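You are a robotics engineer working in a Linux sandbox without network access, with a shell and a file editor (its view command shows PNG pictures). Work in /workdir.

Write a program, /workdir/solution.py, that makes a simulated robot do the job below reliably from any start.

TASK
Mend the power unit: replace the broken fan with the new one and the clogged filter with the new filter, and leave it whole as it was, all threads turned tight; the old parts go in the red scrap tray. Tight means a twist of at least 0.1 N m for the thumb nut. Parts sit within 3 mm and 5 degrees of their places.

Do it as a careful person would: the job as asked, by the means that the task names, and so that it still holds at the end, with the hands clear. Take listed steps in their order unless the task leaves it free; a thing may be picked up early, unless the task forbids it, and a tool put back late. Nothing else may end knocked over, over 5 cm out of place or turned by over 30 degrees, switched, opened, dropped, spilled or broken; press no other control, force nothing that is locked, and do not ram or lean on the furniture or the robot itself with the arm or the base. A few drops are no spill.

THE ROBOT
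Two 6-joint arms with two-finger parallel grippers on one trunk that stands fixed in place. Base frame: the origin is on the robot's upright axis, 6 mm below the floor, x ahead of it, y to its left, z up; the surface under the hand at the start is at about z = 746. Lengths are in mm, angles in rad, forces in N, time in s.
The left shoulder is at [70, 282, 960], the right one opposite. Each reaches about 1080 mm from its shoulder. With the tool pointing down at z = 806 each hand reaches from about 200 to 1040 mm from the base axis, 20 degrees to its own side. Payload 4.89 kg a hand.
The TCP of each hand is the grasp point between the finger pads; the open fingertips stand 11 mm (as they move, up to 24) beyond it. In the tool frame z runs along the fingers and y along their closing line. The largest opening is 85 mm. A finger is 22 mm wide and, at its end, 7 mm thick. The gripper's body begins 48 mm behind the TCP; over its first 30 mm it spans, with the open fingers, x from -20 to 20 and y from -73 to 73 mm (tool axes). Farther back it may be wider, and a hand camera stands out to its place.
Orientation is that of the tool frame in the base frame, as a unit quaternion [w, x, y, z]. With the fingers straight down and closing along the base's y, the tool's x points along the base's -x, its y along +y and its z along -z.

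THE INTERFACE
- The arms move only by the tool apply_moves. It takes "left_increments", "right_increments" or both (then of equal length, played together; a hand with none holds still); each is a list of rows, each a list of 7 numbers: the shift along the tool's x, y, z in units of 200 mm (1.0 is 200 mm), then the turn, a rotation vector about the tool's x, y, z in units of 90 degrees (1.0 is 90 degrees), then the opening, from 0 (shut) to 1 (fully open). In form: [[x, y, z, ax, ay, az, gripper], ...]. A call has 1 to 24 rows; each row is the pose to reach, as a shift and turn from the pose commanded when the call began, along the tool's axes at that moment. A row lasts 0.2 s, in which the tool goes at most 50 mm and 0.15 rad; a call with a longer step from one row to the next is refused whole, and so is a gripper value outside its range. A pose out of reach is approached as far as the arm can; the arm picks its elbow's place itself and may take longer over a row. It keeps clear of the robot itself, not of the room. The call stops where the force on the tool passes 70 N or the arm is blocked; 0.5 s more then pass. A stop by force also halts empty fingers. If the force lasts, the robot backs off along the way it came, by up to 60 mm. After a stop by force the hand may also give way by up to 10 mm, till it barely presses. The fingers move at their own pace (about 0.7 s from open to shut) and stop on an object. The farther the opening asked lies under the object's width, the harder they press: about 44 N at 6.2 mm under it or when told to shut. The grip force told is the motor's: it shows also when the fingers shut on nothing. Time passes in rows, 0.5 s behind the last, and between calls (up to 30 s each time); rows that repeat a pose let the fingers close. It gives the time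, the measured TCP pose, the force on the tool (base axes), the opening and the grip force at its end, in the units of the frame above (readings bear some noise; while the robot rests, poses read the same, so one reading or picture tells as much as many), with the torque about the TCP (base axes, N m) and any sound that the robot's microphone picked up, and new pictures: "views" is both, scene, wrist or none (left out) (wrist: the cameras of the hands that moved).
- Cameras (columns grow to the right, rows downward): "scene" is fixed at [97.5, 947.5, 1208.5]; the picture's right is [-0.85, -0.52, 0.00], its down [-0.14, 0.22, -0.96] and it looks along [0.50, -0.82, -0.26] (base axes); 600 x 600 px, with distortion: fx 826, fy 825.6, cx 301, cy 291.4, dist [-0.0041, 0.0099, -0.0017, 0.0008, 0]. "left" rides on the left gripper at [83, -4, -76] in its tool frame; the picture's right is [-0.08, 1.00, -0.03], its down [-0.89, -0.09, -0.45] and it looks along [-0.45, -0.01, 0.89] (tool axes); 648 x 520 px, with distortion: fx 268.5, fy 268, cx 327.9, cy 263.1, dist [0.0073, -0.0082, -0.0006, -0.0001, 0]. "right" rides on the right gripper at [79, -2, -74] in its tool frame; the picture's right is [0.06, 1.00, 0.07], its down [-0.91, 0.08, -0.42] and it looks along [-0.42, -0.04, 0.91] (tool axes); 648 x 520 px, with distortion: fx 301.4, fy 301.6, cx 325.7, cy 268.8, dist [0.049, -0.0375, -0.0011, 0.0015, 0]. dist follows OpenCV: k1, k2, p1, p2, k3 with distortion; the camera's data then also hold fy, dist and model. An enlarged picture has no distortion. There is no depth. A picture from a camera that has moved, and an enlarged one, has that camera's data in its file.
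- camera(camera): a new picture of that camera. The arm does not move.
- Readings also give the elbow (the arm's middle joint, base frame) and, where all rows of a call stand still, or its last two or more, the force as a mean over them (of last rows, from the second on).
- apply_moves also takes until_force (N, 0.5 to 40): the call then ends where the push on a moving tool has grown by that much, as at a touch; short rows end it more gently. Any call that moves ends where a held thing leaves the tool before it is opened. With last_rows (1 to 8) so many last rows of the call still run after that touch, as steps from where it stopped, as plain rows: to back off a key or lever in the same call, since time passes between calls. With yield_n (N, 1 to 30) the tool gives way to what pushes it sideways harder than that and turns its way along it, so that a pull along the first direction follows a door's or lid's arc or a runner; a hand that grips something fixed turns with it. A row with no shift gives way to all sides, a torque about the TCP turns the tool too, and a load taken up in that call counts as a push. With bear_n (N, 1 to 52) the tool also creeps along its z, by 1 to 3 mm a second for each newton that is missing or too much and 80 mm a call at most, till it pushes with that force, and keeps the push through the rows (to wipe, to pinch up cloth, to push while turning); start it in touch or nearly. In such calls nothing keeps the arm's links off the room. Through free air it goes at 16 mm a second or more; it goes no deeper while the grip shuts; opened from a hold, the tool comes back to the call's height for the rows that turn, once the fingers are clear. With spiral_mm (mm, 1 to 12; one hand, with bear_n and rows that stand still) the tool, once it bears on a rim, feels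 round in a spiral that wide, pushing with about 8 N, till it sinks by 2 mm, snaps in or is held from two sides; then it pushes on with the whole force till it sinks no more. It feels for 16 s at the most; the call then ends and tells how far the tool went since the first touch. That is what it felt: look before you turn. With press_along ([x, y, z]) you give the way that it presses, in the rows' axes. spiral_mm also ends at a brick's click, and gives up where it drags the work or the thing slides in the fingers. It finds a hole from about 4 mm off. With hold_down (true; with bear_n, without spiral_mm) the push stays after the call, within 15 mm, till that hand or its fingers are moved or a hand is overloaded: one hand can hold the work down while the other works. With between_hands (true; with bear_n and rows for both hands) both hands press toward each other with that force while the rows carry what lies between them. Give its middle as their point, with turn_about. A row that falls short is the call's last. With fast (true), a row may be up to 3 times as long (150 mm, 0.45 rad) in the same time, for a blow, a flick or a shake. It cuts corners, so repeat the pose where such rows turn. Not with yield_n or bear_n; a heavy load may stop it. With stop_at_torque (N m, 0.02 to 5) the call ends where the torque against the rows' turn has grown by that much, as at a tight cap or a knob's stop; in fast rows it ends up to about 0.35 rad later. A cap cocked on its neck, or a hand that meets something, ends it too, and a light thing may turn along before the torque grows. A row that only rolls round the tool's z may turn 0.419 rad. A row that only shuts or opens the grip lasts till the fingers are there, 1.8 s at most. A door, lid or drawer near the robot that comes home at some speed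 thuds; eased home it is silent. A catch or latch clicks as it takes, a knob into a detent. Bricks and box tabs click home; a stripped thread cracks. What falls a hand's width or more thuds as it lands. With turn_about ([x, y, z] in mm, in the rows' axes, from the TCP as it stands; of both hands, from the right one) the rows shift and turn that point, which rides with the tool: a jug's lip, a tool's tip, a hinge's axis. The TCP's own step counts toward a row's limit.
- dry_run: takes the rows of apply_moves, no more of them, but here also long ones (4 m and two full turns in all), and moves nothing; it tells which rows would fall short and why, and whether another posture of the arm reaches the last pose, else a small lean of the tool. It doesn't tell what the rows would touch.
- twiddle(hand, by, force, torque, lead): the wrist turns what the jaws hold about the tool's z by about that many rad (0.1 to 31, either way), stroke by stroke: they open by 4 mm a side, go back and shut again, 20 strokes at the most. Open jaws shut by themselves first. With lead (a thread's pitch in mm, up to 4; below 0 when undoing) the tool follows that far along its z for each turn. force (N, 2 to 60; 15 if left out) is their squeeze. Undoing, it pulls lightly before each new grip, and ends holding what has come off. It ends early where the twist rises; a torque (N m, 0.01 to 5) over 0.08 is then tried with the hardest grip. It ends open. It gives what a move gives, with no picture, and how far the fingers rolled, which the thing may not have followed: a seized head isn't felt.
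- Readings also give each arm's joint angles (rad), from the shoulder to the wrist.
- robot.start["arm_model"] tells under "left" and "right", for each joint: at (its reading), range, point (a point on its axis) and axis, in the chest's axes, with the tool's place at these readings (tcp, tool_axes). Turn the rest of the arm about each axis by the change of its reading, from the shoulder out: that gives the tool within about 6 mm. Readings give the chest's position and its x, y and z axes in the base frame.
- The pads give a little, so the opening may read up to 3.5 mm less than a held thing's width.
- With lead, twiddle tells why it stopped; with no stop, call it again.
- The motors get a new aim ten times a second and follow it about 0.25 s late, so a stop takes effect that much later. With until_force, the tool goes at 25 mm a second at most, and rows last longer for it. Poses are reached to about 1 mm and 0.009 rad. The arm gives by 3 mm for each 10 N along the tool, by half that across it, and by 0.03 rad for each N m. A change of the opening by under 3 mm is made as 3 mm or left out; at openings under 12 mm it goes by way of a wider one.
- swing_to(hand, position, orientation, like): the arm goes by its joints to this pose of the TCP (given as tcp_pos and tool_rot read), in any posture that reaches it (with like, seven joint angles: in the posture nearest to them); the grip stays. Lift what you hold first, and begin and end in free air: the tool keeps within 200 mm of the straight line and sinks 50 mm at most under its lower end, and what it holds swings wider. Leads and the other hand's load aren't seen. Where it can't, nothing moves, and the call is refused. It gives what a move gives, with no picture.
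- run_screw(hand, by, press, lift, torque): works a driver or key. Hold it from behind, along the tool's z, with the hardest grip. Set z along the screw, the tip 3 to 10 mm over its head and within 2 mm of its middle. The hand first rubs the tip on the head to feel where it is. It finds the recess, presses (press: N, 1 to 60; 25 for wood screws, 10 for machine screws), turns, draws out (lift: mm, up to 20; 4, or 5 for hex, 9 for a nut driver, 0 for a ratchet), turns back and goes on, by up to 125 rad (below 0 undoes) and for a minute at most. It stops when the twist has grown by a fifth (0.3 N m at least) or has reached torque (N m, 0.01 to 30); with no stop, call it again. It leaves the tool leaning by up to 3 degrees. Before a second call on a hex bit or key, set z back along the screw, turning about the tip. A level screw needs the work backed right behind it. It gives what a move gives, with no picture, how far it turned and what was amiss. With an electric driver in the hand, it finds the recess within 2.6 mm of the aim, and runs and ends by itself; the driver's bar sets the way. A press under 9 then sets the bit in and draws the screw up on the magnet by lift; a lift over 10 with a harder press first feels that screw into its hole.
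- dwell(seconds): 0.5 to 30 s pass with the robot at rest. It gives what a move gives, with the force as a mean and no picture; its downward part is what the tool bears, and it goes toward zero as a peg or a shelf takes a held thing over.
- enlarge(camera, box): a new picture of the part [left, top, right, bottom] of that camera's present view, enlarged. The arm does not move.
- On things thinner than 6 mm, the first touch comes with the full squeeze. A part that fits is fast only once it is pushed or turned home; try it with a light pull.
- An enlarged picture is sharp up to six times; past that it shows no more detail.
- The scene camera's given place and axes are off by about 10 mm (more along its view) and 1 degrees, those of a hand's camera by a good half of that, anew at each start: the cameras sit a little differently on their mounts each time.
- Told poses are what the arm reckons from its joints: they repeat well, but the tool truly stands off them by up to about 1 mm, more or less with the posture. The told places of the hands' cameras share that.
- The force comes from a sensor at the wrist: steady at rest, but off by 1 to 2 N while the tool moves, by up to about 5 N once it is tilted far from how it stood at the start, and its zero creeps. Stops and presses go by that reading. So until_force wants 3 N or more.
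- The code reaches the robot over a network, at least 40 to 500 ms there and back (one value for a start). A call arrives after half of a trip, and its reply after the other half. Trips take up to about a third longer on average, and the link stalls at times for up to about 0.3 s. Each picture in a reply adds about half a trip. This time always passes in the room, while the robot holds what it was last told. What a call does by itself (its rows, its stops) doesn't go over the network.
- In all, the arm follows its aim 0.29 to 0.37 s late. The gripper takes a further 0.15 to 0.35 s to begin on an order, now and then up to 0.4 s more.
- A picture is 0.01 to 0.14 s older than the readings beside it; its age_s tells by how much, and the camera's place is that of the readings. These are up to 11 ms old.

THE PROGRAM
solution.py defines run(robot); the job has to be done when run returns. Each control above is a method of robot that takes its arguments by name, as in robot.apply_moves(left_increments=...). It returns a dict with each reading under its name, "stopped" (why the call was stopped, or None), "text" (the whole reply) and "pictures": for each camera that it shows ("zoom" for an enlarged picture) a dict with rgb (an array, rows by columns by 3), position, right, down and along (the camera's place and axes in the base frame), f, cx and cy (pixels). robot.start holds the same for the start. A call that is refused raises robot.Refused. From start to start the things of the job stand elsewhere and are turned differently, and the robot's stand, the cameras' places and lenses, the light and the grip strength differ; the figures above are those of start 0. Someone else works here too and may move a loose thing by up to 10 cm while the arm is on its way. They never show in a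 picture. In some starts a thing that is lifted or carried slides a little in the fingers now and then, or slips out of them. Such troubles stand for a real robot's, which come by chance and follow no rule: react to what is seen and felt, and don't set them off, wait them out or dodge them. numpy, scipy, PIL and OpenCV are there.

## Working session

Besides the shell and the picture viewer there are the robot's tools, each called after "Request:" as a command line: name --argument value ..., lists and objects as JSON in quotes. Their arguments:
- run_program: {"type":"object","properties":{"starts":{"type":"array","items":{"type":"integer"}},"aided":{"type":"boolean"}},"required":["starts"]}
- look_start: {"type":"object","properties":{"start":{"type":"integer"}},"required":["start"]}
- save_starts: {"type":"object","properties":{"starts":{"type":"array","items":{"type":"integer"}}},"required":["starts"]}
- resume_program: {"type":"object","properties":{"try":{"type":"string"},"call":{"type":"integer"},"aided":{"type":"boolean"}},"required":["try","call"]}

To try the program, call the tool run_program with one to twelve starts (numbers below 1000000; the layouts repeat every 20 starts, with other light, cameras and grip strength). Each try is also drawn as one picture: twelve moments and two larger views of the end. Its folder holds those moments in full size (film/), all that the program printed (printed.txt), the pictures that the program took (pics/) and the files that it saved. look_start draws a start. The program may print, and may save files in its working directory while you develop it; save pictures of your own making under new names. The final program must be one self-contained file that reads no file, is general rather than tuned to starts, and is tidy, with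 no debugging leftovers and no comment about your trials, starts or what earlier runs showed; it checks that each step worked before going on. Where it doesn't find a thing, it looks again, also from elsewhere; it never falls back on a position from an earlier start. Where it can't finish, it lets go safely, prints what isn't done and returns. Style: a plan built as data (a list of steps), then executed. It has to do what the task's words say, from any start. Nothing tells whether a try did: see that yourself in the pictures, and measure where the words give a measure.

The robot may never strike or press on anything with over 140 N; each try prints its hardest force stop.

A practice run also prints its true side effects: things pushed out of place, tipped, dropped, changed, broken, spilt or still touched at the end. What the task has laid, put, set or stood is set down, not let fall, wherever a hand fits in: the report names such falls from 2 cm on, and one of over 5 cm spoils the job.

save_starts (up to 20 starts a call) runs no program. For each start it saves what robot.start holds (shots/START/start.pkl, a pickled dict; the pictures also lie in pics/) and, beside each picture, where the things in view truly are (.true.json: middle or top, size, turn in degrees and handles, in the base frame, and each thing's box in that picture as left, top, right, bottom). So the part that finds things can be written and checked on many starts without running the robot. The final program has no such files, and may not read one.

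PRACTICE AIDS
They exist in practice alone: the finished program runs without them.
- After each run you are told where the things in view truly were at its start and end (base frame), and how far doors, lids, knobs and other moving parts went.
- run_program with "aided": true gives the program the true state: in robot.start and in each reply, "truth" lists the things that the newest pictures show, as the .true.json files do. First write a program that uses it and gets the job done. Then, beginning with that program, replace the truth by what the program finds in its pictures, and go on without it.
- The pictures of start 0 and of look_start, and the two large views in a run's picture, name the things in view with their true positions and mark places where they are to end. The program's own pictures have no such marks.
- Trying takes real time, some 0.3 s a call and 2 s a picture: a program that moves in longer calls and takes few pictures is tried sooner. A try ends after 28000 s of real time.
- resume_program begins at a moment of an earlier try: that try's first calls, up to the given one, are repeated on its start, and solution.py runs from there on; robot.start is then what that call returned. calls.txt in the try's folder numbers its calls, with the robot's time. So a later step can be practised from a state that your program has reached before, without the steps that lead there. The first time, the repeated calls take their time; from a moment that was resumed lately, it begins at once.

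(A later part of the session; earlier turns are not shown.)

```bash
cd /workdir && sed -n 420,880p solution.py
```

```text
        for _ in range(4):
            points = moved(pose, model)
            errors = ((points - view.eye) * planes).sum(1)
            J = np.hstack([planes, np.cross(points - pose[:3, 3], planes)])
            weighted = J.T / (spread ** 2 + errors ** 2) / 4
            step = -np.linalg.solve(weighted @ J + stiffness, weighted @ errors + stiffness @ change)
            change += step
            pose[:3, :3] = turn(*step[3:])[:3, :3] @ pose[:3, :3]
            pose[:3, 3] += step[:3]
    match = match_edges(view, shape, pose, reaches[-1])
    close = match.found & (abs(match.offsets) < max(0.25, view.pixel_size(pose[:3, 3])))
    return pose, close.sum() / max(len(close), 0.5 * shape.facing(pose, view.eye).sum(), 1)


def edge_maps(image):
    """For each of eight directions, how near each pixel is to an edge that runs across it."""
    image = cv2.GaussianBlur(image, (0, 0), 0.7)
    gx, gy = (g / (image.mean(2, keepdims=True) + 80) for g in np.gradient(image, axis=(0, 1)))
    slopes = [norm(gx * np.cos(a) + gy * np.sin(a)) for a in np.arange(8) * np.pi / 8]
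    maps = []
    for k in range(8):
        own = np.maximum(slopes[k] - 1.5 * slopes[k - 4] - 0.004, 0).astype(np.float32)
        near = cv2.dilate(own / (own + 0.02), np.ones((3, 3), np.uint8))
        maps.append(cv2.GaussianBlur(near, (0, 0), 0.8))
    return [m - 0.5 * maps[k - 4] - 0.5 * cv2.blur(m, (21, 21)) for k, m in enumerate(maps)]


def search(view, guesses, radius, step):
    """Slides each (shape, pose) sideways over the picture, by up to `radius` mm. Gives, best
    first, the (merit, shape, pose) at which edges and colours agree with it."""
    shape, pose = guesses[0]
    middle = moved(pose, np.median(shape.edges[shape.facing(pose, view.eye), :3], 0))

    def flattened(points):
        rays = points - view.eye
        return (view.eye + rays * ((middle[2] - view.eye[2]) / rays[:, 2:]) - middle)[:, :2] / step

    n = int(radius / step)
    rim = int(max(abs(flattened(moved(T, s.edges[:, :3]))).max() for s, T in guesses) + 16 / step)
    places, image = view.from_above(middle, (n + rim + 0.5) * step, step)
    seen = view.sees(places)
    directions = [m * seen for m in edge_maps(image)]
    tints = {name: np.where(seen, m, 0.4).astype(np.float32)
             for name, m in view.tints(image).items()}

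    def slid(maps, points):
        total = np.zeros((2 * n + 1, 2 * n + 1), np.float32)
        for layer, (i, j) in zip(maps, np.clip(np.rint(points).astype(int) + rim, 0, 2 * rim)):
            total += layer[i:i + 2 * n + 1, j:j + 2 * n + 1]
        return total / max(len(points), 1)

    results = []
    for shape, pose in guesses:
        rows = shape.edges[shape.facing(pose, view.eye)]
        rows = rows[~hidden(moved(pose, rows[:, :3]), view.eye, shape.solids(pose))]
        rows = rows[::1 + len(rows) // 200]
        points = flattened(moved(pose, rows[:, :3]))
        dx, dy = (flattened(moved(pose, rows[:, :3] + rows[:, 3:6])) - points).T
        ways = np.rint(np.arctan2(dx, -dy) * 8 / np.pi).astype(int) % 8
        merit = slid([directions[k] for k in ways], points)
        for tint, spots in shape.spots:
            spots = moved(pose, spots)
            spots = spots[~hidden(spots, view.eye, shape.solids(pose))]
            if len(spots):
                merit *= 0.2 + 0.8 * ramp(slid([tints[tint]] * len(spots), flattened(spots)), 0, 0.7)
        for _ in range(1 if radius < 40 else 4):
            i, j = np.unravel_index(merit.argmax(), merit.shape)
            results.append((float(merit[i, j]), shape, shift((i - n) * step, (j - n) * step) @ pose))
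            cv2.circle(merit, (int(j), int(i)), int(15 / step), -1.0, -1)
    return sorted(results, key=lambda result: -result[0])


# ---------------------------------------------------------------- the hands

class Trouble(Exception):
    """Something didn't go as meant; the step may be tried again."""


FULL_OPENING = 85.0
SMALLEST_TURN = 0.008
ROWS = 24


def tip_depth(opening):
    """How far the fingertips stand beyond the TCP."""
    return float(np.interp(opening, [0, 15, 30, 47, 60, 73, 85],
                           [24.6, 24.7, 24.0, 22.1, 19.7, 16.1, 11.5]))


def heading(tool):
    """The tool's turn about the upright; 0 with the camera toward the robot."""
    return yaw_of(tool @ DOWN)


class Hand:
    def __init__(self, robot, name, side):
        self.robot, self.name, self.side = robot, name, side
        self.read(robot.start)
        self.opening = min(self.width, FULL_OPENING)
        self.shoulder = np.add(robot.start["chest position"],
                               robot.start["arm_model"][name]["point"][0])
        self.lens = robot.start["pictures"][name]
        self.mount = inverse(self.pose) @ camera_pose(self.lens)
        self.correction = np.eye(4)
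        self.table = None
        self.load, self.load_in_tool, self.first_hold = None, None, None

    def read(self, reply):
        w, x, y, z = reply[f"{self.name}_tool_rot"]
        self.pose = shift(*reply[f"{self.name}_tcp_pos"])
        self.pose[:3, :3] = Rotation.from_quat([x, y, z, w]).as_matrix()
        self.width = reply[f"{self.name}_grip_width"]
        self.squeeze = reply[f"{self.name}_grip_force"]
        joints = reply[f"{self.name}_joint angles"]
        wound = self.side * (joints[-1] - joints[0])
        self.yaw = wound + wrapped(heading(self.pose) - wound)
        return reply["stopped"]

    @property
    def position(self):
        return self.pose[:3, 3]

    def wrist(self, tool):
        """Where the forearm ends with the tool at this pose: how far out and up from the shoulder."""
        wrist = tool[:3, 3] - 242 * tool[:3, 2] - self.shoulder
        swing = np.arcsin(min(1, 133.5 / norm(wrist[:2])))
        out = outward(np.arctan2(wrist[1], wrist[0]) + self.side * swing)
        link = np.cross(tool[:3, 2], np.cross(UP, out))
        wrist = wrist - 100 * link / norm(link)
        return wrist @ out, wrist[2]

    def spare_reach(self, tool):
        """How many mm the arm is short of full stretch with the tool at this pose."""
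        return 817 - np.hypot(*self.wrist(tool))

    def within_reach(self, tool):
        while self.spare_reach(tool) < 8:
            way = (self.shoulder - tool[:3, 3])[:2]
            tool = shift(*(2 * way / norm(way))) @ tool
        return tool

    def outline(self, opening):
        """Points on the fingers and their way in, and on body and camera, in the tool frame."""
        tip, half = tip_depth(opening), opening / 2
        profile = np.array([(11, half, tip), (11, half + 7, tip), (11, half + 15, tip - 15),
                            (14, half + 18, tip - 33), (18, half + 32, tip - 48), (20, 73, -50)])
        sections = np.linspace(profile[:-1], profile[1:], 3, endpoint=False).reshape(-1, 1, 3)
        ends = half + np.linspace(-5, 7, 5)
        fingers = [(sections * grid([-1, 0, 1], [-1, 1], [1])).reshape(-1, 3),
                   grid(np.linspace(-11, 11, 7), [*-ends, *ends], [tip])]
        body = [grid([-20, 20], [-73, 0, 73], [-50, -78]), *(ring(45, z) for z in range(-285, -84, 40)),
                moved(self.mount @ self.correction, grid([-22, 0, 22], [-22, 0, 22], [-35, 10]))]
        return np.vstack(fingers), np.vstack(body)

    def blinds(self):
        """The boxes of the hand and its load that hide things from its camera."""
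        tip, half = tip_depth(self.width), self.width / 2
        finger = [([-12, half - 0.3, -50], [12, half + 9, tip + 1]),
                  ([-14, half + 6, -50], [14, half + 20, tip - 10]),
                  ([-20, half - 2, -80], [20, 75, tip - 42]),
                  ([-20, 0, -80], [20, 75, -32])]
        return [(self.pose @ turn(z=angle), np.array(low), np.array(high))
                for angle in (0, np.pi) for low, high in finger]

    def play(self, poses, **options):
        """Runs through tool poses. Gives the reason of a stop, or None."""
        steps = [inverse(self.pose) @ pose for pose in poses]
        rows = [[*(step[:3, 3] / 200).tolist(), *(rotvec(step) / (np.pi / 2)).tolist(),
                 float(self.opening / FULL_OPENING)] for step in steps]
        stopped = self.read(self.robot.apply_moves(**{f"{self.name}_increments": rows}, **options))
        if self.load:
            thing = self.load
            thing.pose = self.pose @ self.load_in_tool
            if self.squeeze < 3 or self.width < self.opening + 1:
                self.load, thing.lost = None, True
                raise Trouble(f"the {thing.name} slipped out of the fingers")
        return stopped

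    def way_to(self, goal, pace):
        """Poses along the straight way to a goal, `pace` mm apart at most. A small step to the
        side is taken first: it comes out truer so."""
        lean, last_lean = (rotvec(turn(z=-heading(T)) @ T @ DOWN) for T in (self.pose, goal))
        way, swing, bend = goal[:3, 3] - self.position, heading(goal) - self.yaw, last_lean - lean
        if abs(wrapped(swing)) < 0.2:
            swing = wrapped(swing)
        if np.hypot(swing, norm(bend)) < SMALLEST_TURN:
            swing, bend = 0.0, 0 * bend
        side = way * [1, 1, 0] * (norm(way[:2]) < 2.5)
        n = int(max(norm(way) / pace, (abs(swing) + norm(bend)) / 0.14)) + 1
        return [level(self.position + side + t * (way - side), self.yaw + t * swing)
                @ turn(*(lean + t * bend)) @ DOWN for t in np.arange(1, n + 1) / n]

    def move(self, goal, pace=40.0, touch=None):
        """Goes straight to a pose at `pace` mm a row. With `touch` (N) it stops at a touch, and
        tells whether it did."""
        for _ in range(12):
            way = self.way_to(goal, pace)
            stopped = self.play(way[:ROWS], until_force=touch) if touch else self.play((way + way[-1:])[:ROWS])
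            if stopped and not touch:
                raise Trouble(stopped)
            if stopped or len(way) <= ROWS:
                break
        if not stopped and norm(goal[:3, 3] - self.position) > 6:
            raise Trouble(f"the {self.name} hand fell short of its aim")
        return bool(stopped)

    def creep(self, goal):
        """Goes slowly to a pose, along a way that should be free."""
        if self.move(goal, pace=10, touch=7):
            raise Trouble(f"something is in the way of the {self.name} hand")

    def set_opening(self, opening):
        self.opening = float(np.clip(opening, 0, FULL_OPENING))
        self.play([self.pose] * 4)

    def close_on(self, *widths):
        """Grips something whose width lies in this range, and tells whether it is there."""
        self.set_opening(min(widths) - 6)
        return self.squeeze > 5 and min(widths) - 3.6 < self.width < max(widths) + 2.5

    def take(self, thing):
        self.load, self.load_in_tool = thing, inverse(self.pose) @ thing.pose
        self.first_hold = self.load_in_tool

    def slide(self):
        """By how many mm and rad the load has moved in the fingers since it was taken."""
        change = inverse(self.first_hold) @ self.load_in_tool
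        return norm(change[:3, 3]), tilt_of(change)

    def open_if_empty(self):
        """Lets empty fingers open wide during the next move."""
        if not self.load:
            self.opening = FULL_OPENING

    def let_go(self):
        self.load = None
        self.set_opening(self.width + 10)

    def twiddle(self, **options):
        self.load = None
        stopped = self.read(self.robot.twiddle(hand=self.name, **options))
        self.opening = max(0.0, self.width - 6) if self.squeeze > 5 else self.width
        return stopped or ""

    def view(self, picture, subject):
        in_the_way = [self.load.box()] if self.load not in (None, subject) else []
        return View(picture, self.correction, self.blinds() + in_the_way)

    def look(self):
        return self.view(self.robot.camera(camera=self.name)["pictures"][self.name], None)

    def zoom(self, point, radius, subject=None):
        """An enlarged view of what lies within `radius` of a point."""
        x, y, z = moved(inverse(self.pose @ self.mount @ self.correction), point)
        z, f, size = max(z, 20.0), self.lens["f"], np.array(self.lens["rgb"].shape[1::-1])
        half = size * np.clip(radius * f * norm([x, y, z]) / z ** 2 / size[1], 1 / 12, 1 / 2)
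        middle = np.clip([self.lens["cx"] + f * x / z, self.lens["cy"] + f * y / z], half, size - half)
        box = [int(round(edge)) for edge in (*(middle - half), *(middle + half))]
        return self.view(self.robot.enlarge(camera=self.name, box=box)["pictures"]["zoom"], subject)


# ---------------------------------------------------------------- what is on the bench

ROUGH_TABLE = 742.0
GOOD_FIT = 0.72
STEEPEST = 0.55  # a part that is tilted by more has fallen over
TRAY_FLOOR, TRAY_RIM, TRAY_WALL = 4.0, 27.0, 7.0


def quality(fit):
    _, share, likeness = fit
    return share + 0.6 * likeness


def best_fit(view, guesses, radius, step, stiffness):
    """The pose near one of the guesses that fits best, its share of edges, and its likeness.
    The search is made twice, as a shape looks different once it has been slid aside."""
    guesses = [found[1:] for found in search(view, guesses, radius, step)[:50]]
    return max(((*refine(view, shape, pose, stiffness), merit)
                for merit, shape, pose in search(view, guesses, 0.6 * radius, step)[:8]), key=quality)


def calibrate(sightings, shape, unit, scale, table):
    """Finds how the camera sits on its mount, and the unit's pose and scale, from the edges
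    matched in several views of the unit that stands on a table of known height."""
    def unknowns(x):
        return shift(*x[:3]) @ turn(*x[3:6]), level([*x[6:8], table], x[8]), x[9]

    def errors(x):
        correction, pose, size = unknowns(x)
        parts = [x[:3] / 100, x[3:6] / 0.2]
        for view, match in sightings:
            good = match.found & (abs(match.offsets) < 0.4)
            points = moved(inverse(view.told @ correction) @ pose,
                           shape.edges[match.index[good], :3] * size)
            parts.append((points * (match.planes[good] @ view.pose[:3, :3])).sum(1))
        return np.concatenate(parts)

    fit = least_squares(errors, [0] * 6 + [*unit[:2, 3], yaw_of(unit), scale], x_scale="jac")
    return (*unknowns(fit.x), np.sqrt(np.mean(fit.fun ** 2)))


class Thing:
    """A loose part. `margin` is how far the fingertips keep above its underside."""

    def __init__(self, name, part, scale):
        self.name, self.margin, self.seat, self.tilts = name, part.margin, part.seat, part.tilts
        self.shape = part.shape.changed(scale)
        self.outline = Shape([self.shape.edges])
        self.width, self.height = part.width * scale, part.height * scale
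        self.is_nut = part.width == NUT_WIDTH
        self.pose, self.lost = None, True
        self.hull = self.shape.edges[:, :3] if self.is_nut else grid(*zip(*self.box()[1:]))
        self.surroundings, self.tried_grips = None, []

    @property
    def middle(self):
        return moved(self.pose, [0, 0, self.height / 2])

    @property
    def grain(self):
        """The size of the cells in which it is searched for."""
        return 0.5 if self.is_nut else 1.0

    def box(self):
        half = self.width / 2
        return self.pose, np.array([-half, -half, 0]), np.array([half, half, self.height])

    def span(self, way):
        """Its size along a direction of its own frame."""
        return np.ptp(self.hull @ way)

    def lowest(self, pose):
        return moved(pose, self.hull)[:, 2].min()

    def turns(self):
        """The turns about its axis that leave it as it is."""
        return [turn(z=a) for a in (np.arange(12) * np.pi / 6 if self.is_nut else QUARTERS)]

    def rested(self, place, attitude):
        """Its pose with this attitude, its middle over a place and its lowest point on it."""
        pose = shift(*place) @ attitude @ shift(z=-self.height / 2)
        return shift(z=place[2] - self.lowest(pose)) @ pose

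    def guesses(self, place, tilts):
        """Guesses (shape, pose) of how it may rest at a place, with each of these tilts."""
        attitudes = []
        for tilt in tilts:
            on_edge = 0.5 < tilt < np.pi - 0.5
            spins = [0] if self.is_nut or on_edge else np.radians(np.arange(0, 90, 6))
            ways = 60 if on_edge else int(1.01 + 30 * np.sin(tilt))
            attitudes += [turn(z=2 * np.pi * k / ways) @ turn(y=tilt) @ turn(z=spin)
                          for k in range(ways) for spin in spins]
        return [(self.shape, self.rested(place, attitude)) for attitude in attitudes]


class Bench:
    """Knows where things are, and finds them with the hands' cameras."""

    def __init__(self, robot):
        self.hands = [Hand(robot, "left", 1), Hand(robot, "right", -1)]
        self.hand = None
        self.scale = USUAL_SCALE
        self.unit = None
        self.tray, self.tray_size = None, None
        self.things = {}
        self.room = np.zeros((0, 3))
        self.searches = 0

    # ------------------------------------------------ places

    @property
    def table(self):
        return self.hand.table or ROUGH_TABLE

    @property
    def travel_height(self):
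        """The TCP's height at which fingers and load pass over the whole unit."""
        return self.table + (STACK_TOP + NUT_HEIGHT) * self.scale + 45

    def on_unit(self, x=0.0, y=0.0, z=0.0):
        return at_height(self.unit, self.table) @ shift(*(np.array([x, y, z]) * self.scale))

    def unit_middle(self):
        return self.on_unit((CASE[0] + CASE[1]) / 2, 0, CASE_HEIGHT)[:3, 3]

    def placed(self, but=None):
        return [thing for thing in self.things.values()
                if not thing.lost and thing not in (but, self.hand.load)]

    def is_on_studs(self, thing, places=None):
        local = inverse(self.on_unit()) @ thing.pose
        x, y, z = local[:3, 3] / self.scale
        places = places or (STUDS if thing.is_nut else [(0, 0)])
        square = thing.is_nut or abs(wrapped(yaw_of(local), np.pi / 2)) < 0.08
        return (norm(np.subtract(places, (x, y))).min() < 2.2 and square and tilt_of(local) < 0.2
                and CASE_HEIGHT - 2 < z < STUD_TOP - 1)

    def stack_top(self, but=None):
        plates = [t for t in self.placed(but) if not t.is_nut and self.is_on_studs(t)]
        return CASE_HEIGHT + sum(plate.height for plate in plates) / self.scale

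    def is_over_tray(self, point, margin=0.0):
        return self.tray is not None and bool(
            (abs(moved(inverse(self.tray), point)[:2]) < self.tray_size / 2 - margin).all())

    def support(self, thing, point):
        """The height of the surface under a point."""
        x, y, _ = moved(inverse(self.unit), point) / self.scale
        if max(abs(x), abs(y)) < PLATE_WIDTH / 2:
            return self.table + self.stack_top(thing) * self.scale
        if CASE[0] < x < CASE[1] and CASE[2] < y < CASE[3]:
            return self.table + CASE_HEIGHT * self.scale
        return self.table + TRAY_FLOOR * self.is_over_tray(point)

    def solids(self, but):
        """The boxes of the table, of the unit's case and of the parts whose places are known."""
        x0, x1, y0, y1 = CASE
        return [(shift(z=self.table), np.full(3, -5000.0), np.array([5000.0, 5000.0, 0.0])),
                (self.on_unit(), *(np.array([[x0, y0 - 2, 0], [x1, y1, CASE_HEIGHT]]) * self.scale)),
                *(thing.box() for thing in self.placed(but))]

    def obstacles(self, but):
        stud = np.array([[-2, -2, 0], [2, 2, STUD_TOP]]) * self.scale
        boxes = self.solids(but) + [(self.on_unit(*place), *stud) for place in STUDS]
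        if self.tray is not None:
            for angle, (a, b) in zip(QUARTERS, 2 * [self.tray_size / 2, self.tray_size[::-1] / 2]):
                boxes.append((self.tray @ turn(z=angle), np.array([a - TRAY_WALL, -b, 0]),
                              np.array([a, b, TRAY_RIM])))
        return boxes

    def free_place(self, but=None):
        """A bare place on the table before the unit, with room for the hand."""
        places, room = self.room[:, :2], self.room[:, 2]
        middle = self.unit_middle()[:2]
        for thing in self.placed(but):
            room = np.minimum(room, norm(places - thing.middle[:2]) - 0.7 * thing.width)
        room = np.minimum(room, norm(places - middle) - 70)
        if not (room > 40).any():
            raise Trouble("no free place is seen on the table")
        merit = np.minimum(room, 65) - 0.15 * norm(places - (middle - [130, 0]))
        return np.array([*places[np.where(room > 40, merit, -np.inf).argmax()], self.table])

    # ------------------------------------------------ getting about

    def rise(self, height):
        hand = self.hand
        if hand.position[2] < height - 2:
            hand.move(hand.within_reach(at_height(hand.pose, height)), pace=25)

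    def travel(self, tool):
        """Takes the hand over everything to a pose, or to above it where it lies lower."""
        height = max(self.travel_height, tool[2, 3])
        self.rise(self.travel_height)
        self.hand.move(self.hand.within_reach(at_height(tool, height)))

    def rest(self, hand):
        self.hand = hand
        resting = shift(480, 480 * hand.side, ROUGH_TABLE + 310) @ DOWN
        if norm(hand.position - resting[:3, 3]) > 20:
            self.travel(resting)
```

```bash
cd /workdir && sed -n 880,1290p solution.py
```

```text
            self.travel(resting)

    def use(self, hand):
        """Goes on with this hand, the other one out of its way."""
        if hand is not self.hand:
            self.rest(self.hands[hand is self.hands[0]])
            self.hand = hand

    def use_nearest(self, point, loyalty=40):
        reach = [hand.spare_reach(shift(*point[:2], ROUGH_TABLE + 150) @ DOWN)
                 + loyalty * (hand is self.hand) for hand in self.hands]
        self.use(self.hands[int(np.argmax(reach))])

    def look_down(self, point, height=300.0):
        """A wide view from above a point."""
        self.hand.open_if_empty()
        self.travel(shift(point[0], point[1], self.table + height) @ DOWN)
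        return self.hand.look()

    # ------------------------------------------------ the unit, the table and the tray

    def unit_looks(self):
        """The unit's shape with what is on it now."""
        if not self.things:
            return whole_unit_shape().changed(self.scale)
        shape = unit_shape(self.stack_top()).changed(self.scale)
        for nut in self.placed():
            if nut.is_nut and self.is_on_studs(nut):
                place = moved(inverse(self.on_unit()), nut.pose[:3, 3])
                shape.boxes.append(tuple(place + corner for corner in nut.box()[1:]))
        return shape

    def unit_is_at(self, pose):
        riders = [thing for thing in self.placed() if self.is_on_studs(thing)]
        for thing in riders:
            thing.pose = pose @ inverse(self.unit) @ thing.pose
        self.unit = pose

    def find_unit(self):
        """Looks for the unit's yellow label from one place after another."""
        places = [(640, 90), (800, 30), (480, 120), (640, 280), (700, -130), (820, 200)]
        if self.unit is not None:
            places.insert(0, self.unit_middle()[:2] - [40, 0])
        for place in places:
            self.use_nearest(place)
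            shape, label = self.unit_looks(), np.array([48, -22.4, CASE_HEIGHT]) * self.scale
            rises = [0] if self.hand.table else [0, -24, -12, 12, 24]
            view = self.look_down(place)
            for spot in view.patches("yellow", self.table + label[2], 350, 2000)[:4]:
                middle = np.array([*spot.mean(0), self.table + label[2]])
                close = self.hand.zoom(middle, 125)
                ray = (middle - close.eye) / (middle - close.eye)[2]
                guesses = [(shape, level(middle + rise * ray, yaw) @ shift(*-label))
                           for rise in rises for yaw in np.radians(np.arange(0, 360, 3))]
                pose, share, _ = best_fit(close, guesses, 12, 1.2, UPRIGHT)
                if share > GOOD_FIT:
                    self.unit_is_at(level([*pose[:2, 3], self.table], yaw_of(pose)))
                    return
        raise Trouble("the power unit isn't seen")

    def track_unit(self):
        """Measures the unit's pose from where the hand is. A fallen part may hide some of it."""
        view, shape = self.hand.zoom(self.unit_middle(), 80), self.unit_looks()
        guesses = [(shape, self.on_unit() @ turn(z=a)) for a in np.radians(np.arange(-12, 13, 1.5))]
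        pose, share = max(best_fit(view, guesses, 20, 0.8, FLAT)[:2],
                          refine(view, shape, self.on_unit(), FLAT), key=lambda fit: fit[1])
        if share < 0.58:
            raise Trouble("the power unit isn't where it was")
        self.unit_is_at(level([*pose[:2, 3], self.table], yaw_of(pose)))

    def front_view(self):
        """The tool over the unit, with the camera on the side of the yellow label."""
        yaw = np.clip(wrapped(yaw_of(self.unit) + np.pi / 2), -1.6, 1.6)
        return level([*self.on_unit(10)[:2, 3], self.travel_height], yaw) @ DOWN

    def visit_unit(self):
        self.hand.open_if_empty()
        self.travel(self.front_view())
        self.track_unit()

    def map_room(self):
        """Notes the bare places of the table before the unit, and how much room each has."""
        middle = np.array([*(self.unit_middle()[:2] - [110, 0]), self.table])
        view = self.look_down(middle)
        places, image = view.from_above(middle, 300, 2.0)
        image = cv2.GaussianBlur(image, (0, 0), 1.0)
        slope = np.hypot(*(norm(g) for g in np.gradient(image, axis=(0, 1)))) / (image.mean(2) + 30)
        tints = view.tints(image)
        bare = view.sees(places) & (slope < 0.05) & (tints["red"] + tints["black"] < 0.5)
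        room = 2.0 * cv2.distanceTransform(bare.astype(np.uint8), cv2.DIST_L2, 5)
        offset = places - self.unit_middle()
        near = (norm(offset[..., :2]) < 220) & (offset[..., 0] < -30) & (room > 30)
        self.room = np.column_stack([places[near][:, :2], room[near]])

    def feel_table(self):
        hand, place = self.hand, self.free_place()
        hand.opening = 15.0
        above = shift(*place) @ DOWN @ shift(z=-tip_depth(hand.opening))
        self.travel(above)
        hand.move(shift(z=40) @ above)
        if not hand.move(shift(z=-35) @ above, pace=3.2, touch=4):
            raise Trouble("the table isn't felt")
        hand.move(shift(z=4) @ hand.pose)
        if not hand.move(shift(z=-9) @ hand.pose, pace=1, touch=4):
            raise Trouble("the table isn't felt")
        return hand.position[2] - tip_depth(hand.opening)

    def calibrate_camera(self):
        """Feels the table and views the whole unit from several sides, to learn how the camera
        sits. Gives the unit's scale."""
        hand, table, shape, sightings = self.hand, self.feel_table(), self.unit_looks(), []
        hand.opening = FULL_OPENING
        for dx, dy, height, yaw in ((-70, 0, 165, 0), (0, 0, 165, -1.3), (30, -50, 165, 0),
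                                    (-20, 0, 280, 0), (30, 50, 165, 0), (0, 0, 165, 1.3)):
            x, y, _ = self.unit_middle()
            self.travel(level([x + dx, y + dy, table + height], yaw) @ DOWN)
            view = hand.zoom(self.unit_middle() + 15 * UP, 90)
            guesses = [(shape, at_height(self.unit, table + rise) @ turn(z=angle))
                       for rise in range(-32, 33, 4) for angle in (-0.03, 0, 0.03)]
            pose, share, _ = best_fit(view, guesses, 35, 0.8, UPRIGHT)
            if share > GOOD_FIT:
                sightings.append((view, match_edges(view, shape, pose, 0.4)))
        if len(sightings) < 5:
            raise Trouble("the power unit isn't seen from all sides")
        correction, unit, scale, error = calibrate(sightings, whole_unit_shape(), self.unit,
                                                   self.scale, table)
        if error > 0.5:
            raise Trouble("the views of the power unit don't agree")
        hand.correction, hand.table, self.unit = correction, table, unit
        return scale

    def find_tray(self):
        """Looks for the large red rectangle, at last from right above it."""
        middle = self.unit_middle()[:2]
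        places = [middle + way for way in ((-20, 200), (-120, 260), (0, 350), (-20, -200), (-200, 0))]
        if self.tray is not None:
            places.insert(0, self.tray[:2, 3])
        for place in places:
            for _ in range(3):
                self.use_nearest(place)
                view = self.look_down(place + [40, 0], 260)
                spots = view.patches("red", self.table + TRAY_RIM - 3, 9000, 36000)
                if not spots:
                    break
                place, size, angle = cv2.minAreaRect(spots[0].astype(np.float32))
                place, yaw = np.array(place), np.radians(angle) + np.pi / 2 * (size[1] > size[0])
                if norm(place - view.eye[:2]) < 75 and 95 < min(size) and max(size) < 200:
                    self.tray_is_at(level([*place, self.table], yaw), np.sort(size)[::-1])
                    return
        raise Trouble("the scrap tray isn't seen")

    def tray_is_at(self, pose, size):
        if self.tray is not None and norm(pose[:3, 3] - self.tray[:3, 3]) > 8:
            for thing in self.placed():
                thing.lost = self.is_over_tray(thing.middle)
        self.tray, self.tray_size = pose, size

    # ------------------------------------------------ loose parts

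    def grounded(self, thing, view, pose):
        """Puts a measured pose exactly on the surface that it all but rests on."""
        middle = moved(pose, [0, 0, thing.height / 2])
        flat = tilt_of(pose) < (0.3 if thing.is_nut else 0.05)
        if flat:
            pose = level(middle, yaw_of(pose)) @ shift(z=-thing.height / 2)
        ray = (middle - view.eye) / (middle - view.eye)[2]
        if thing.is_nut and flat:
            for stud in STUDS:
                foot = self.on_unit(*stud, STACK_TOP)[:3, 3]
                rise = (foot - middle)[:2] @ ray[:2] / (ray[:2] @ ray[:2] + 1e-3)
                off = pose[:3, 3] + rise * ray - foot
                if abs(rise) < 10 and norm(off[:2]) < 1.5 and -2 < off[2] < 8:
                    return shift(*(rise * ray)) @ pose
        gap = self.support(thing, middle) - thing.lowest(pose)
        if abs(gap) > norm(middle - view.eye) * (0.04 if thing.is_nut else 0.015):
            return pose
        pose = shift(*(gap * ray)) @ pose
        return refine(view, thing.shape, pose, FLAT, (0.8, 0.5, 0.4))[0] if flat else pose

    def recognise(self, thing, view, kinds_of_guess, radius):
        pose, share, likeness = max((best_fit(view, guesses, radius, thing.grain, FREE)
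                                     for guesses in kinds_of_guess), key=quality)
        if share < GOOD_FIT or likeness < 0.15:
            return False
        pose = self.grounded(thing, view, pose)
        if clearance(moved(pose, [[0, 0, thing.height / 2]]), self.solids(thing))[0] < 0:
            return False
        thing.pose, thing.lost = pose, False
        return True

    def is_there(self, thing):
        """Measures a part's pose from where the hand is, if it is seen about where it should be."""
        view = self.hand.zoom(thing.middle, thing.width * 0.7 + 12)
        yaws = [0] if thing.is_nut else np.radians(np.arange(-12, 13, 4))
        thing.lost = True
        return self.recognise(thing, view, [[(thing.outline, thing.pose @ turn(z=a)) for a in yaws]], 12)

    def measure(self, thing):
        if not self.is_there(thing):
            raise Trouble(f"the {thing.name} isn't where it was")

    def masked(self, view, thing):
        """A view in which a part isn't sought inside or behind what is known to be there."""
        view.blinds += [(T, low + 2, high - 2) for T, low, high in self.solids(thing)[1:]]
        return view

    def hints(self, thing, view):
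        """The few places in a wide view, each at its support's height, that look most like a part."""
        table = np.array([view.eye[0] + 60, view.eye[1], self.table])
        areas = [(table, 170 if thing.is_nut else 280), (self.unit_middle(), 70)]
        areas += [(self.on_unit(z=z)[:3, 3], 42) for z in (self.stack_top(thing), STUD_TOP)]
        tilts, found, places = [kind[0] for kind in thing.tilts], [], []
        for spot, radius in areas:
            for merit, _, pose in search(view, thing.guesses(spot, tilts), radius, 1.5 * thing.grain):
                found.append((-merit, *moved(pose, [0, 0, thing.height / 2])[:2], spot[2]))
        found = np.array(sorted(found))
        spots = found[(found[:, 0] < -0.08) & (found[:, 1] < self.unit_middle()[0] + 220), 1:]
        for spot in spots[view.sees(spots + thing.height * UP / 2)]:
            if all(norm(spot - old) > 20 for old in places):
                places.append(spot)
        return places[:5]

    def is_near(self, thing, spot):
        """Measures a part's pose if it is seen resting near a spot, in whichever way."""
        view = self.hand.zoom(spot + thing.height * UP / 2, thing.width * 0.7 + 22)
        thing.surroundings = self.masked(view, thing)
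        return self.recognise(thing, view, [thing.guesses(spot, kind) for kind in thing.tilts], 20)

    def find(self, thing):
        """Looks for a part, first about where it was last, then all round the unit, and each time
        from a little elsewhere. What is taken for it has to be seen again from nearby. The hand
        keeps short of the leaflet behind the unit."""
        self.searches += 1
        middle, aside = self.unit_middle()[:2], 20 * outward(2.4 * self.searches)[:2]
        places = [middle + way for way in ((-50, -170), (40, -60), (30, -280), (-170, -80), (30, 110),
                                           (110, 0), (-150, 130), (-170, -300), (-40, 300))]
        farthest = middle + [110, np.inf]
        if thing.pose is not None:
            places.insert(0, thing.middle[:2])
        for place in np.minimum(places + aside, farthest):
            self.use_nearest(place)
            wide = self.masked(self.look_down(place, 190 if thing.is_nut else 260), thing)
            vantage = self.hand.pose
            for spot in self.hints(thing, wide):
                if not self.is_near(thing, spot):
                    continue
                self.travel(shift(*np.minimum(thing.middle[:2] + aside + [40, 0], farthest)) @ DOWN)
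                if self.is_there(thing):
                    if tilt_of(thing.pose) > STEEPEST:
                        self.is_near(thing, np.array([*thing.middle[:2], thing.lowest(thing.pose)]))
                    return
                self.travel(vantage)
        raise Trouble(f"the {thing.name} isn't seen")

    def measure_load(self):
        """Measures how the held part sits between the pads, and tells whether it is seen."""
        hand, thing = self.hand, self.hand.load
        view = hand.zoom(thing.middle, thing.width * 0.7 + 8, thing)
        pose, share = refine(view, thing.outline, thing.pose,
                             within((2, 1, 0.2), (0.005, 0.005, 0.03), hand.pose))
        if share < 0.85 or norm(pose[:3, 3] - thing.pose[:3, 3]) > 1.5:
            pinch = hand.pose @ shift(z=tip_depth(hand.width) - 3)
            guesses = [(thing.outline, pinch @ shift(z=sag) @ turn(y=swing) @ inverse(pinch) @ thing.pose)
                       for sag in (0, -3, 3, 6, 9) for swing in np.arange(-8, 9) * 0.08]
            slid, more, _ = best_fit(view, guesses, 12, thing.grain,
                                     within((5, 1, 5), (0.01, 0.2, 0.03), hand.pose))
            if more > share + 0.05:
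                pose, share = slid, more
        if share > 0.65:
            thing.pose, hand.load_in_tool = pose, inverse(hand.pose) @ pose
        return share > 0.65


# ---------------------------------------------------------------- the work

THREAD_PITCH, NUT_SQUEEZE, NUT_TORQUE = 0.7, 20.0, 0.18
LONGEST_DRAW = 42.0
CARRYING_HEIGHTS = (43.0, 72.0, 118.0, 140.0)  # of a load's lowest point over the table


class Repair(Bench):
    """The steps of the repair. Each one starts from what it finds, so it can be run again."""

    def __init__(self, robot):
        super().__init__(robot)
        self.drawn = 0.0

    # ------------------------------------------------ choosing grips

    def awkwardness(self, hand, tool, opening, obstacles):
        """How ill a pose suits a hand; infinite where it is out of reach or hits something."""
        spare = min(hand.spare_reach(tool), hand.spare_reach(shift(z=45) @ tool))
        forearm = hand.shoulder[2] + hand.wrist(tool)[1] - self.table
        wrist = moved(tool, [0, 0, -285])
        at_leaflet = wrist[0] > max(tool[0, 3] + 125, self.unit[0, 3] + 60)
        at_trunk = norm(wrist[:2]) < 220
        if (spare < 4 or forearm < 125 or at_leaflet or at_trunk or abs(heading(tool)) > 2.1
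                or tilt_of(tool @ DOWN) > 1.12):
            return np.inf
        fingers, body = (clearance(moved(tool, points), obstacles).min()
                         for points in hand.outline(opening))
        if fingers < 0.2 or body < 2:
            return np.inf
        return (heading(tool) ** 2 / 2 + 2 * ramp(spare, 60, 0) + 6 * ramp(body, 25, 0)
                + 5 * ramp(tool[0, 2], -0.3, -0.9) + ramp(hand.side * tool[1, 3], -50, -300)
                + 0.3 * (hand is not self.hand))

    def best_goal(self, hand, thing, in_tool, goals, drop=0.0):
        """Of the poses at which a part would be at one of its goals: the handiest one's cost, and
        that pose. The part may be let go `drop` mm above it."""
        obstacles = self.obstacles(thing)
        poses = [goal @ spin for goal in goals for spin in thing.turns()]
        costs = [self.awkwardness(hand, shift(z=drop) @ pose @ inverse(in_tool),
                                  thing.span(in_tool[1, :3]) + 10, obstacles) for pose in poses]
        return min(costs), poses[int(np.argmin(costs))]

    def clutter(self, thing, tool, opening):
        """How likely the fingertips are to meet something unknown beside a part, going by its
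        picture and by the grips that were tried in vain."""
        blocked = sum(abs(tool[:3, 1] @ old[:3, 1]) > 0.9 and norm((tool - old)[:3, 3]) < 20
                      for old in thing.tried_grips)
        view = thing.surroundings
        if not view:
            return blocked
        ys = opening / 2 + np.arange(0, 9, 2)
        tips = moved(tool, grid(np.arange(-12, 13, 3), [*-ys, *ys], [tip_depth(opening)]))
        ground = np.median(view.colours(thing.middle + ring(opening / 2 + 16, 0, 40)), 0)
        return blocked + 3 * (norm(view.colours(tips) - ground) > 0.27 * norm(ground)).mean()

    def grips(self, thing):
        """Poses of the tool in an upright part's frame that hold it from above, with their costs."""
        return [(25 * abs(pitch), spin @ shift(z=thing.margin + 11 * abs(np.sin(pitch)))
                 @ turn(y=pitch) @ DOWN @ shift(z=-tip_depth(thing.width)))
                for pitch in (0, -0.15, 0.15, -0.3, 0.3, -0.5, 0.5) for spin in thing.turns()]

    def turning_grips(self, thing, goal):
        """Grips of a fallen part, as deep as the table allows where it lies and at its goal."""
        grips, goals = [], [goal @ spin for spin in thing.turns()]
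        for spin, pitch in product(thing.turns(), np.radians(np.arange(-180, 180, 15))):
            grip, depths = shift(z=thing.height / 2) @ spin @ turn(y=pitch) @ DOWN, [8.0]
            goal = min(goals, key=lambda pose: abs((pose @ grip)[2, 1]) + (pose @ grip)[2, 2])
            for pose, gap in ((thing.pose, 1.2), (goal, -3.5 if thing.is_nut else 0.0)):
                across, sideways, along, middle = (pose @ grip)[2]
                if along > -0.45 or abs(sideways) > 0.3:
                    break
                depths.append((middle - thing.lowest(pose) - gap - 11 * abs(across)) / -along)
            if len(depths) == 3 and min(depths) > 6.5 - thing.width / 2:
                cost = 2 * tilt_of(thing.pose @ grip @ DOWN)
                grips.append((cost, grip @ shift(z=min(depths) - tip_depth(thing.width))))
        return grips

    def loose_grips(self, thing):
        """Grips from above in any direction, square to a part's sides or not, for one in a corner."""
        x, y, z = thing.middle
        side = min(thing.pose[:3, :2].T, key=lambda axis: abs(axis[2]))
        grips = []
        for yaw, pitch, offset in product(np.arctan2(side[1], side[0]) + np.arange(24) * np.pi / 12,
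                                          (0, -0.25, 0.25, -0.45, 0.45), (0, -0.3, 0.3, -0.5, 0.5)):
            tip = max(z - 8, thing.lowest(thing.pose) + 1.2 + 11 * abs(np.sin(pitch)))
            grip = (inverse(thing.pose) @ level([x, y, tip], yaw) @ shift(x=offset * thing.width)
                    @ turn(y=pitch) @ DOWN)
            span = thing.span(grip[:3, 1])
            grips.append((10 * abs(span / thing.width - 1) + 3 * abs(pitch) + 3 * abs(offset),
                          grip @ shift(z=-tip_depth(min(span, thing.width)))))
        return grips

    def choose_grip(self, thing, goals, grips, drop=0.0):
        """The hand and the grip that suit both where a part is and where it goes, or None."""
        obstacles, best, least = self.obstacles(thing), None, np.inf
        for (cost, grip), hand in product(sorted(grips, key=lambda grip: grip[0]), self.hands):
            tool, opening = thing.pose @ grip, thing.span(grip[:3, 1]) + 12
            if cost < least:
                cost += self.awkwardness(hand, tool, opening, obstacles)
            if cost < least:
                cost += 8 * self.clutter(thing, tool, opening)
                cost += self.best_goal(hand, thing, inverse(grip), goals, drop)[0]
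            if cost < least:
                best, least = (hand, grip), cost
        return best

    # ------------------------------------------------ picking up and setting down

    def reach_for(self, thing, hand, grip):
        """Brings the open fingers round a part."""
        self.use(hand)
        if self.is_on_studs(thing):
            self.visit_unit()
        planned, span = thing.pose, thing.span(grip[:3, 1])
        thing.tried_grips.append(planned @ grip)
        hand.opening = min(span + 24, FULL_OPENING)
        self.travel(planned @ grip @ shift(z=-45))
        hand.creep(hand.within_reach(planned @ grip @ shift(z=-45)))
        self.measure(thing)
        if thing.is_nut:
            thing.pose = thing.pose @ turn(z=yaw_of(inverse(thing.pose) @ planned))
        tool = thing.pose @ grip
        hand.opening = min(span + 12, FULL_OPENING)
        touched = (hand.move(tool @ shift(z=-min(thing.span(grip[:3, 2]) + 12, 40)), pace=10, touch=6)
                   or hand.move(tool @ shift(z=-5), pace=3, touch=5)
                   or hand.move(tool, pace=1.5, touch=4))
        if touched and norm(hand.position - tool[:3, 3]) > 1.5:
            raise Trouble(f"something is in the way of the fingers at the {thing.name}")

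    def pick_up(self, thing, hand, grip):
        """Takes a part from where it is, off its stud or thread too, and lifts it clear."""
        self.reach_for(thing, hand, grip)
        mounted = self.is_on_studs(thing)
        if mounted and thing.is_nut:
            self.unscrew(thing)
        elif hand.close_on(thing.width, thing.span(grip[:3, 1])):
            hand.take(thing)
```

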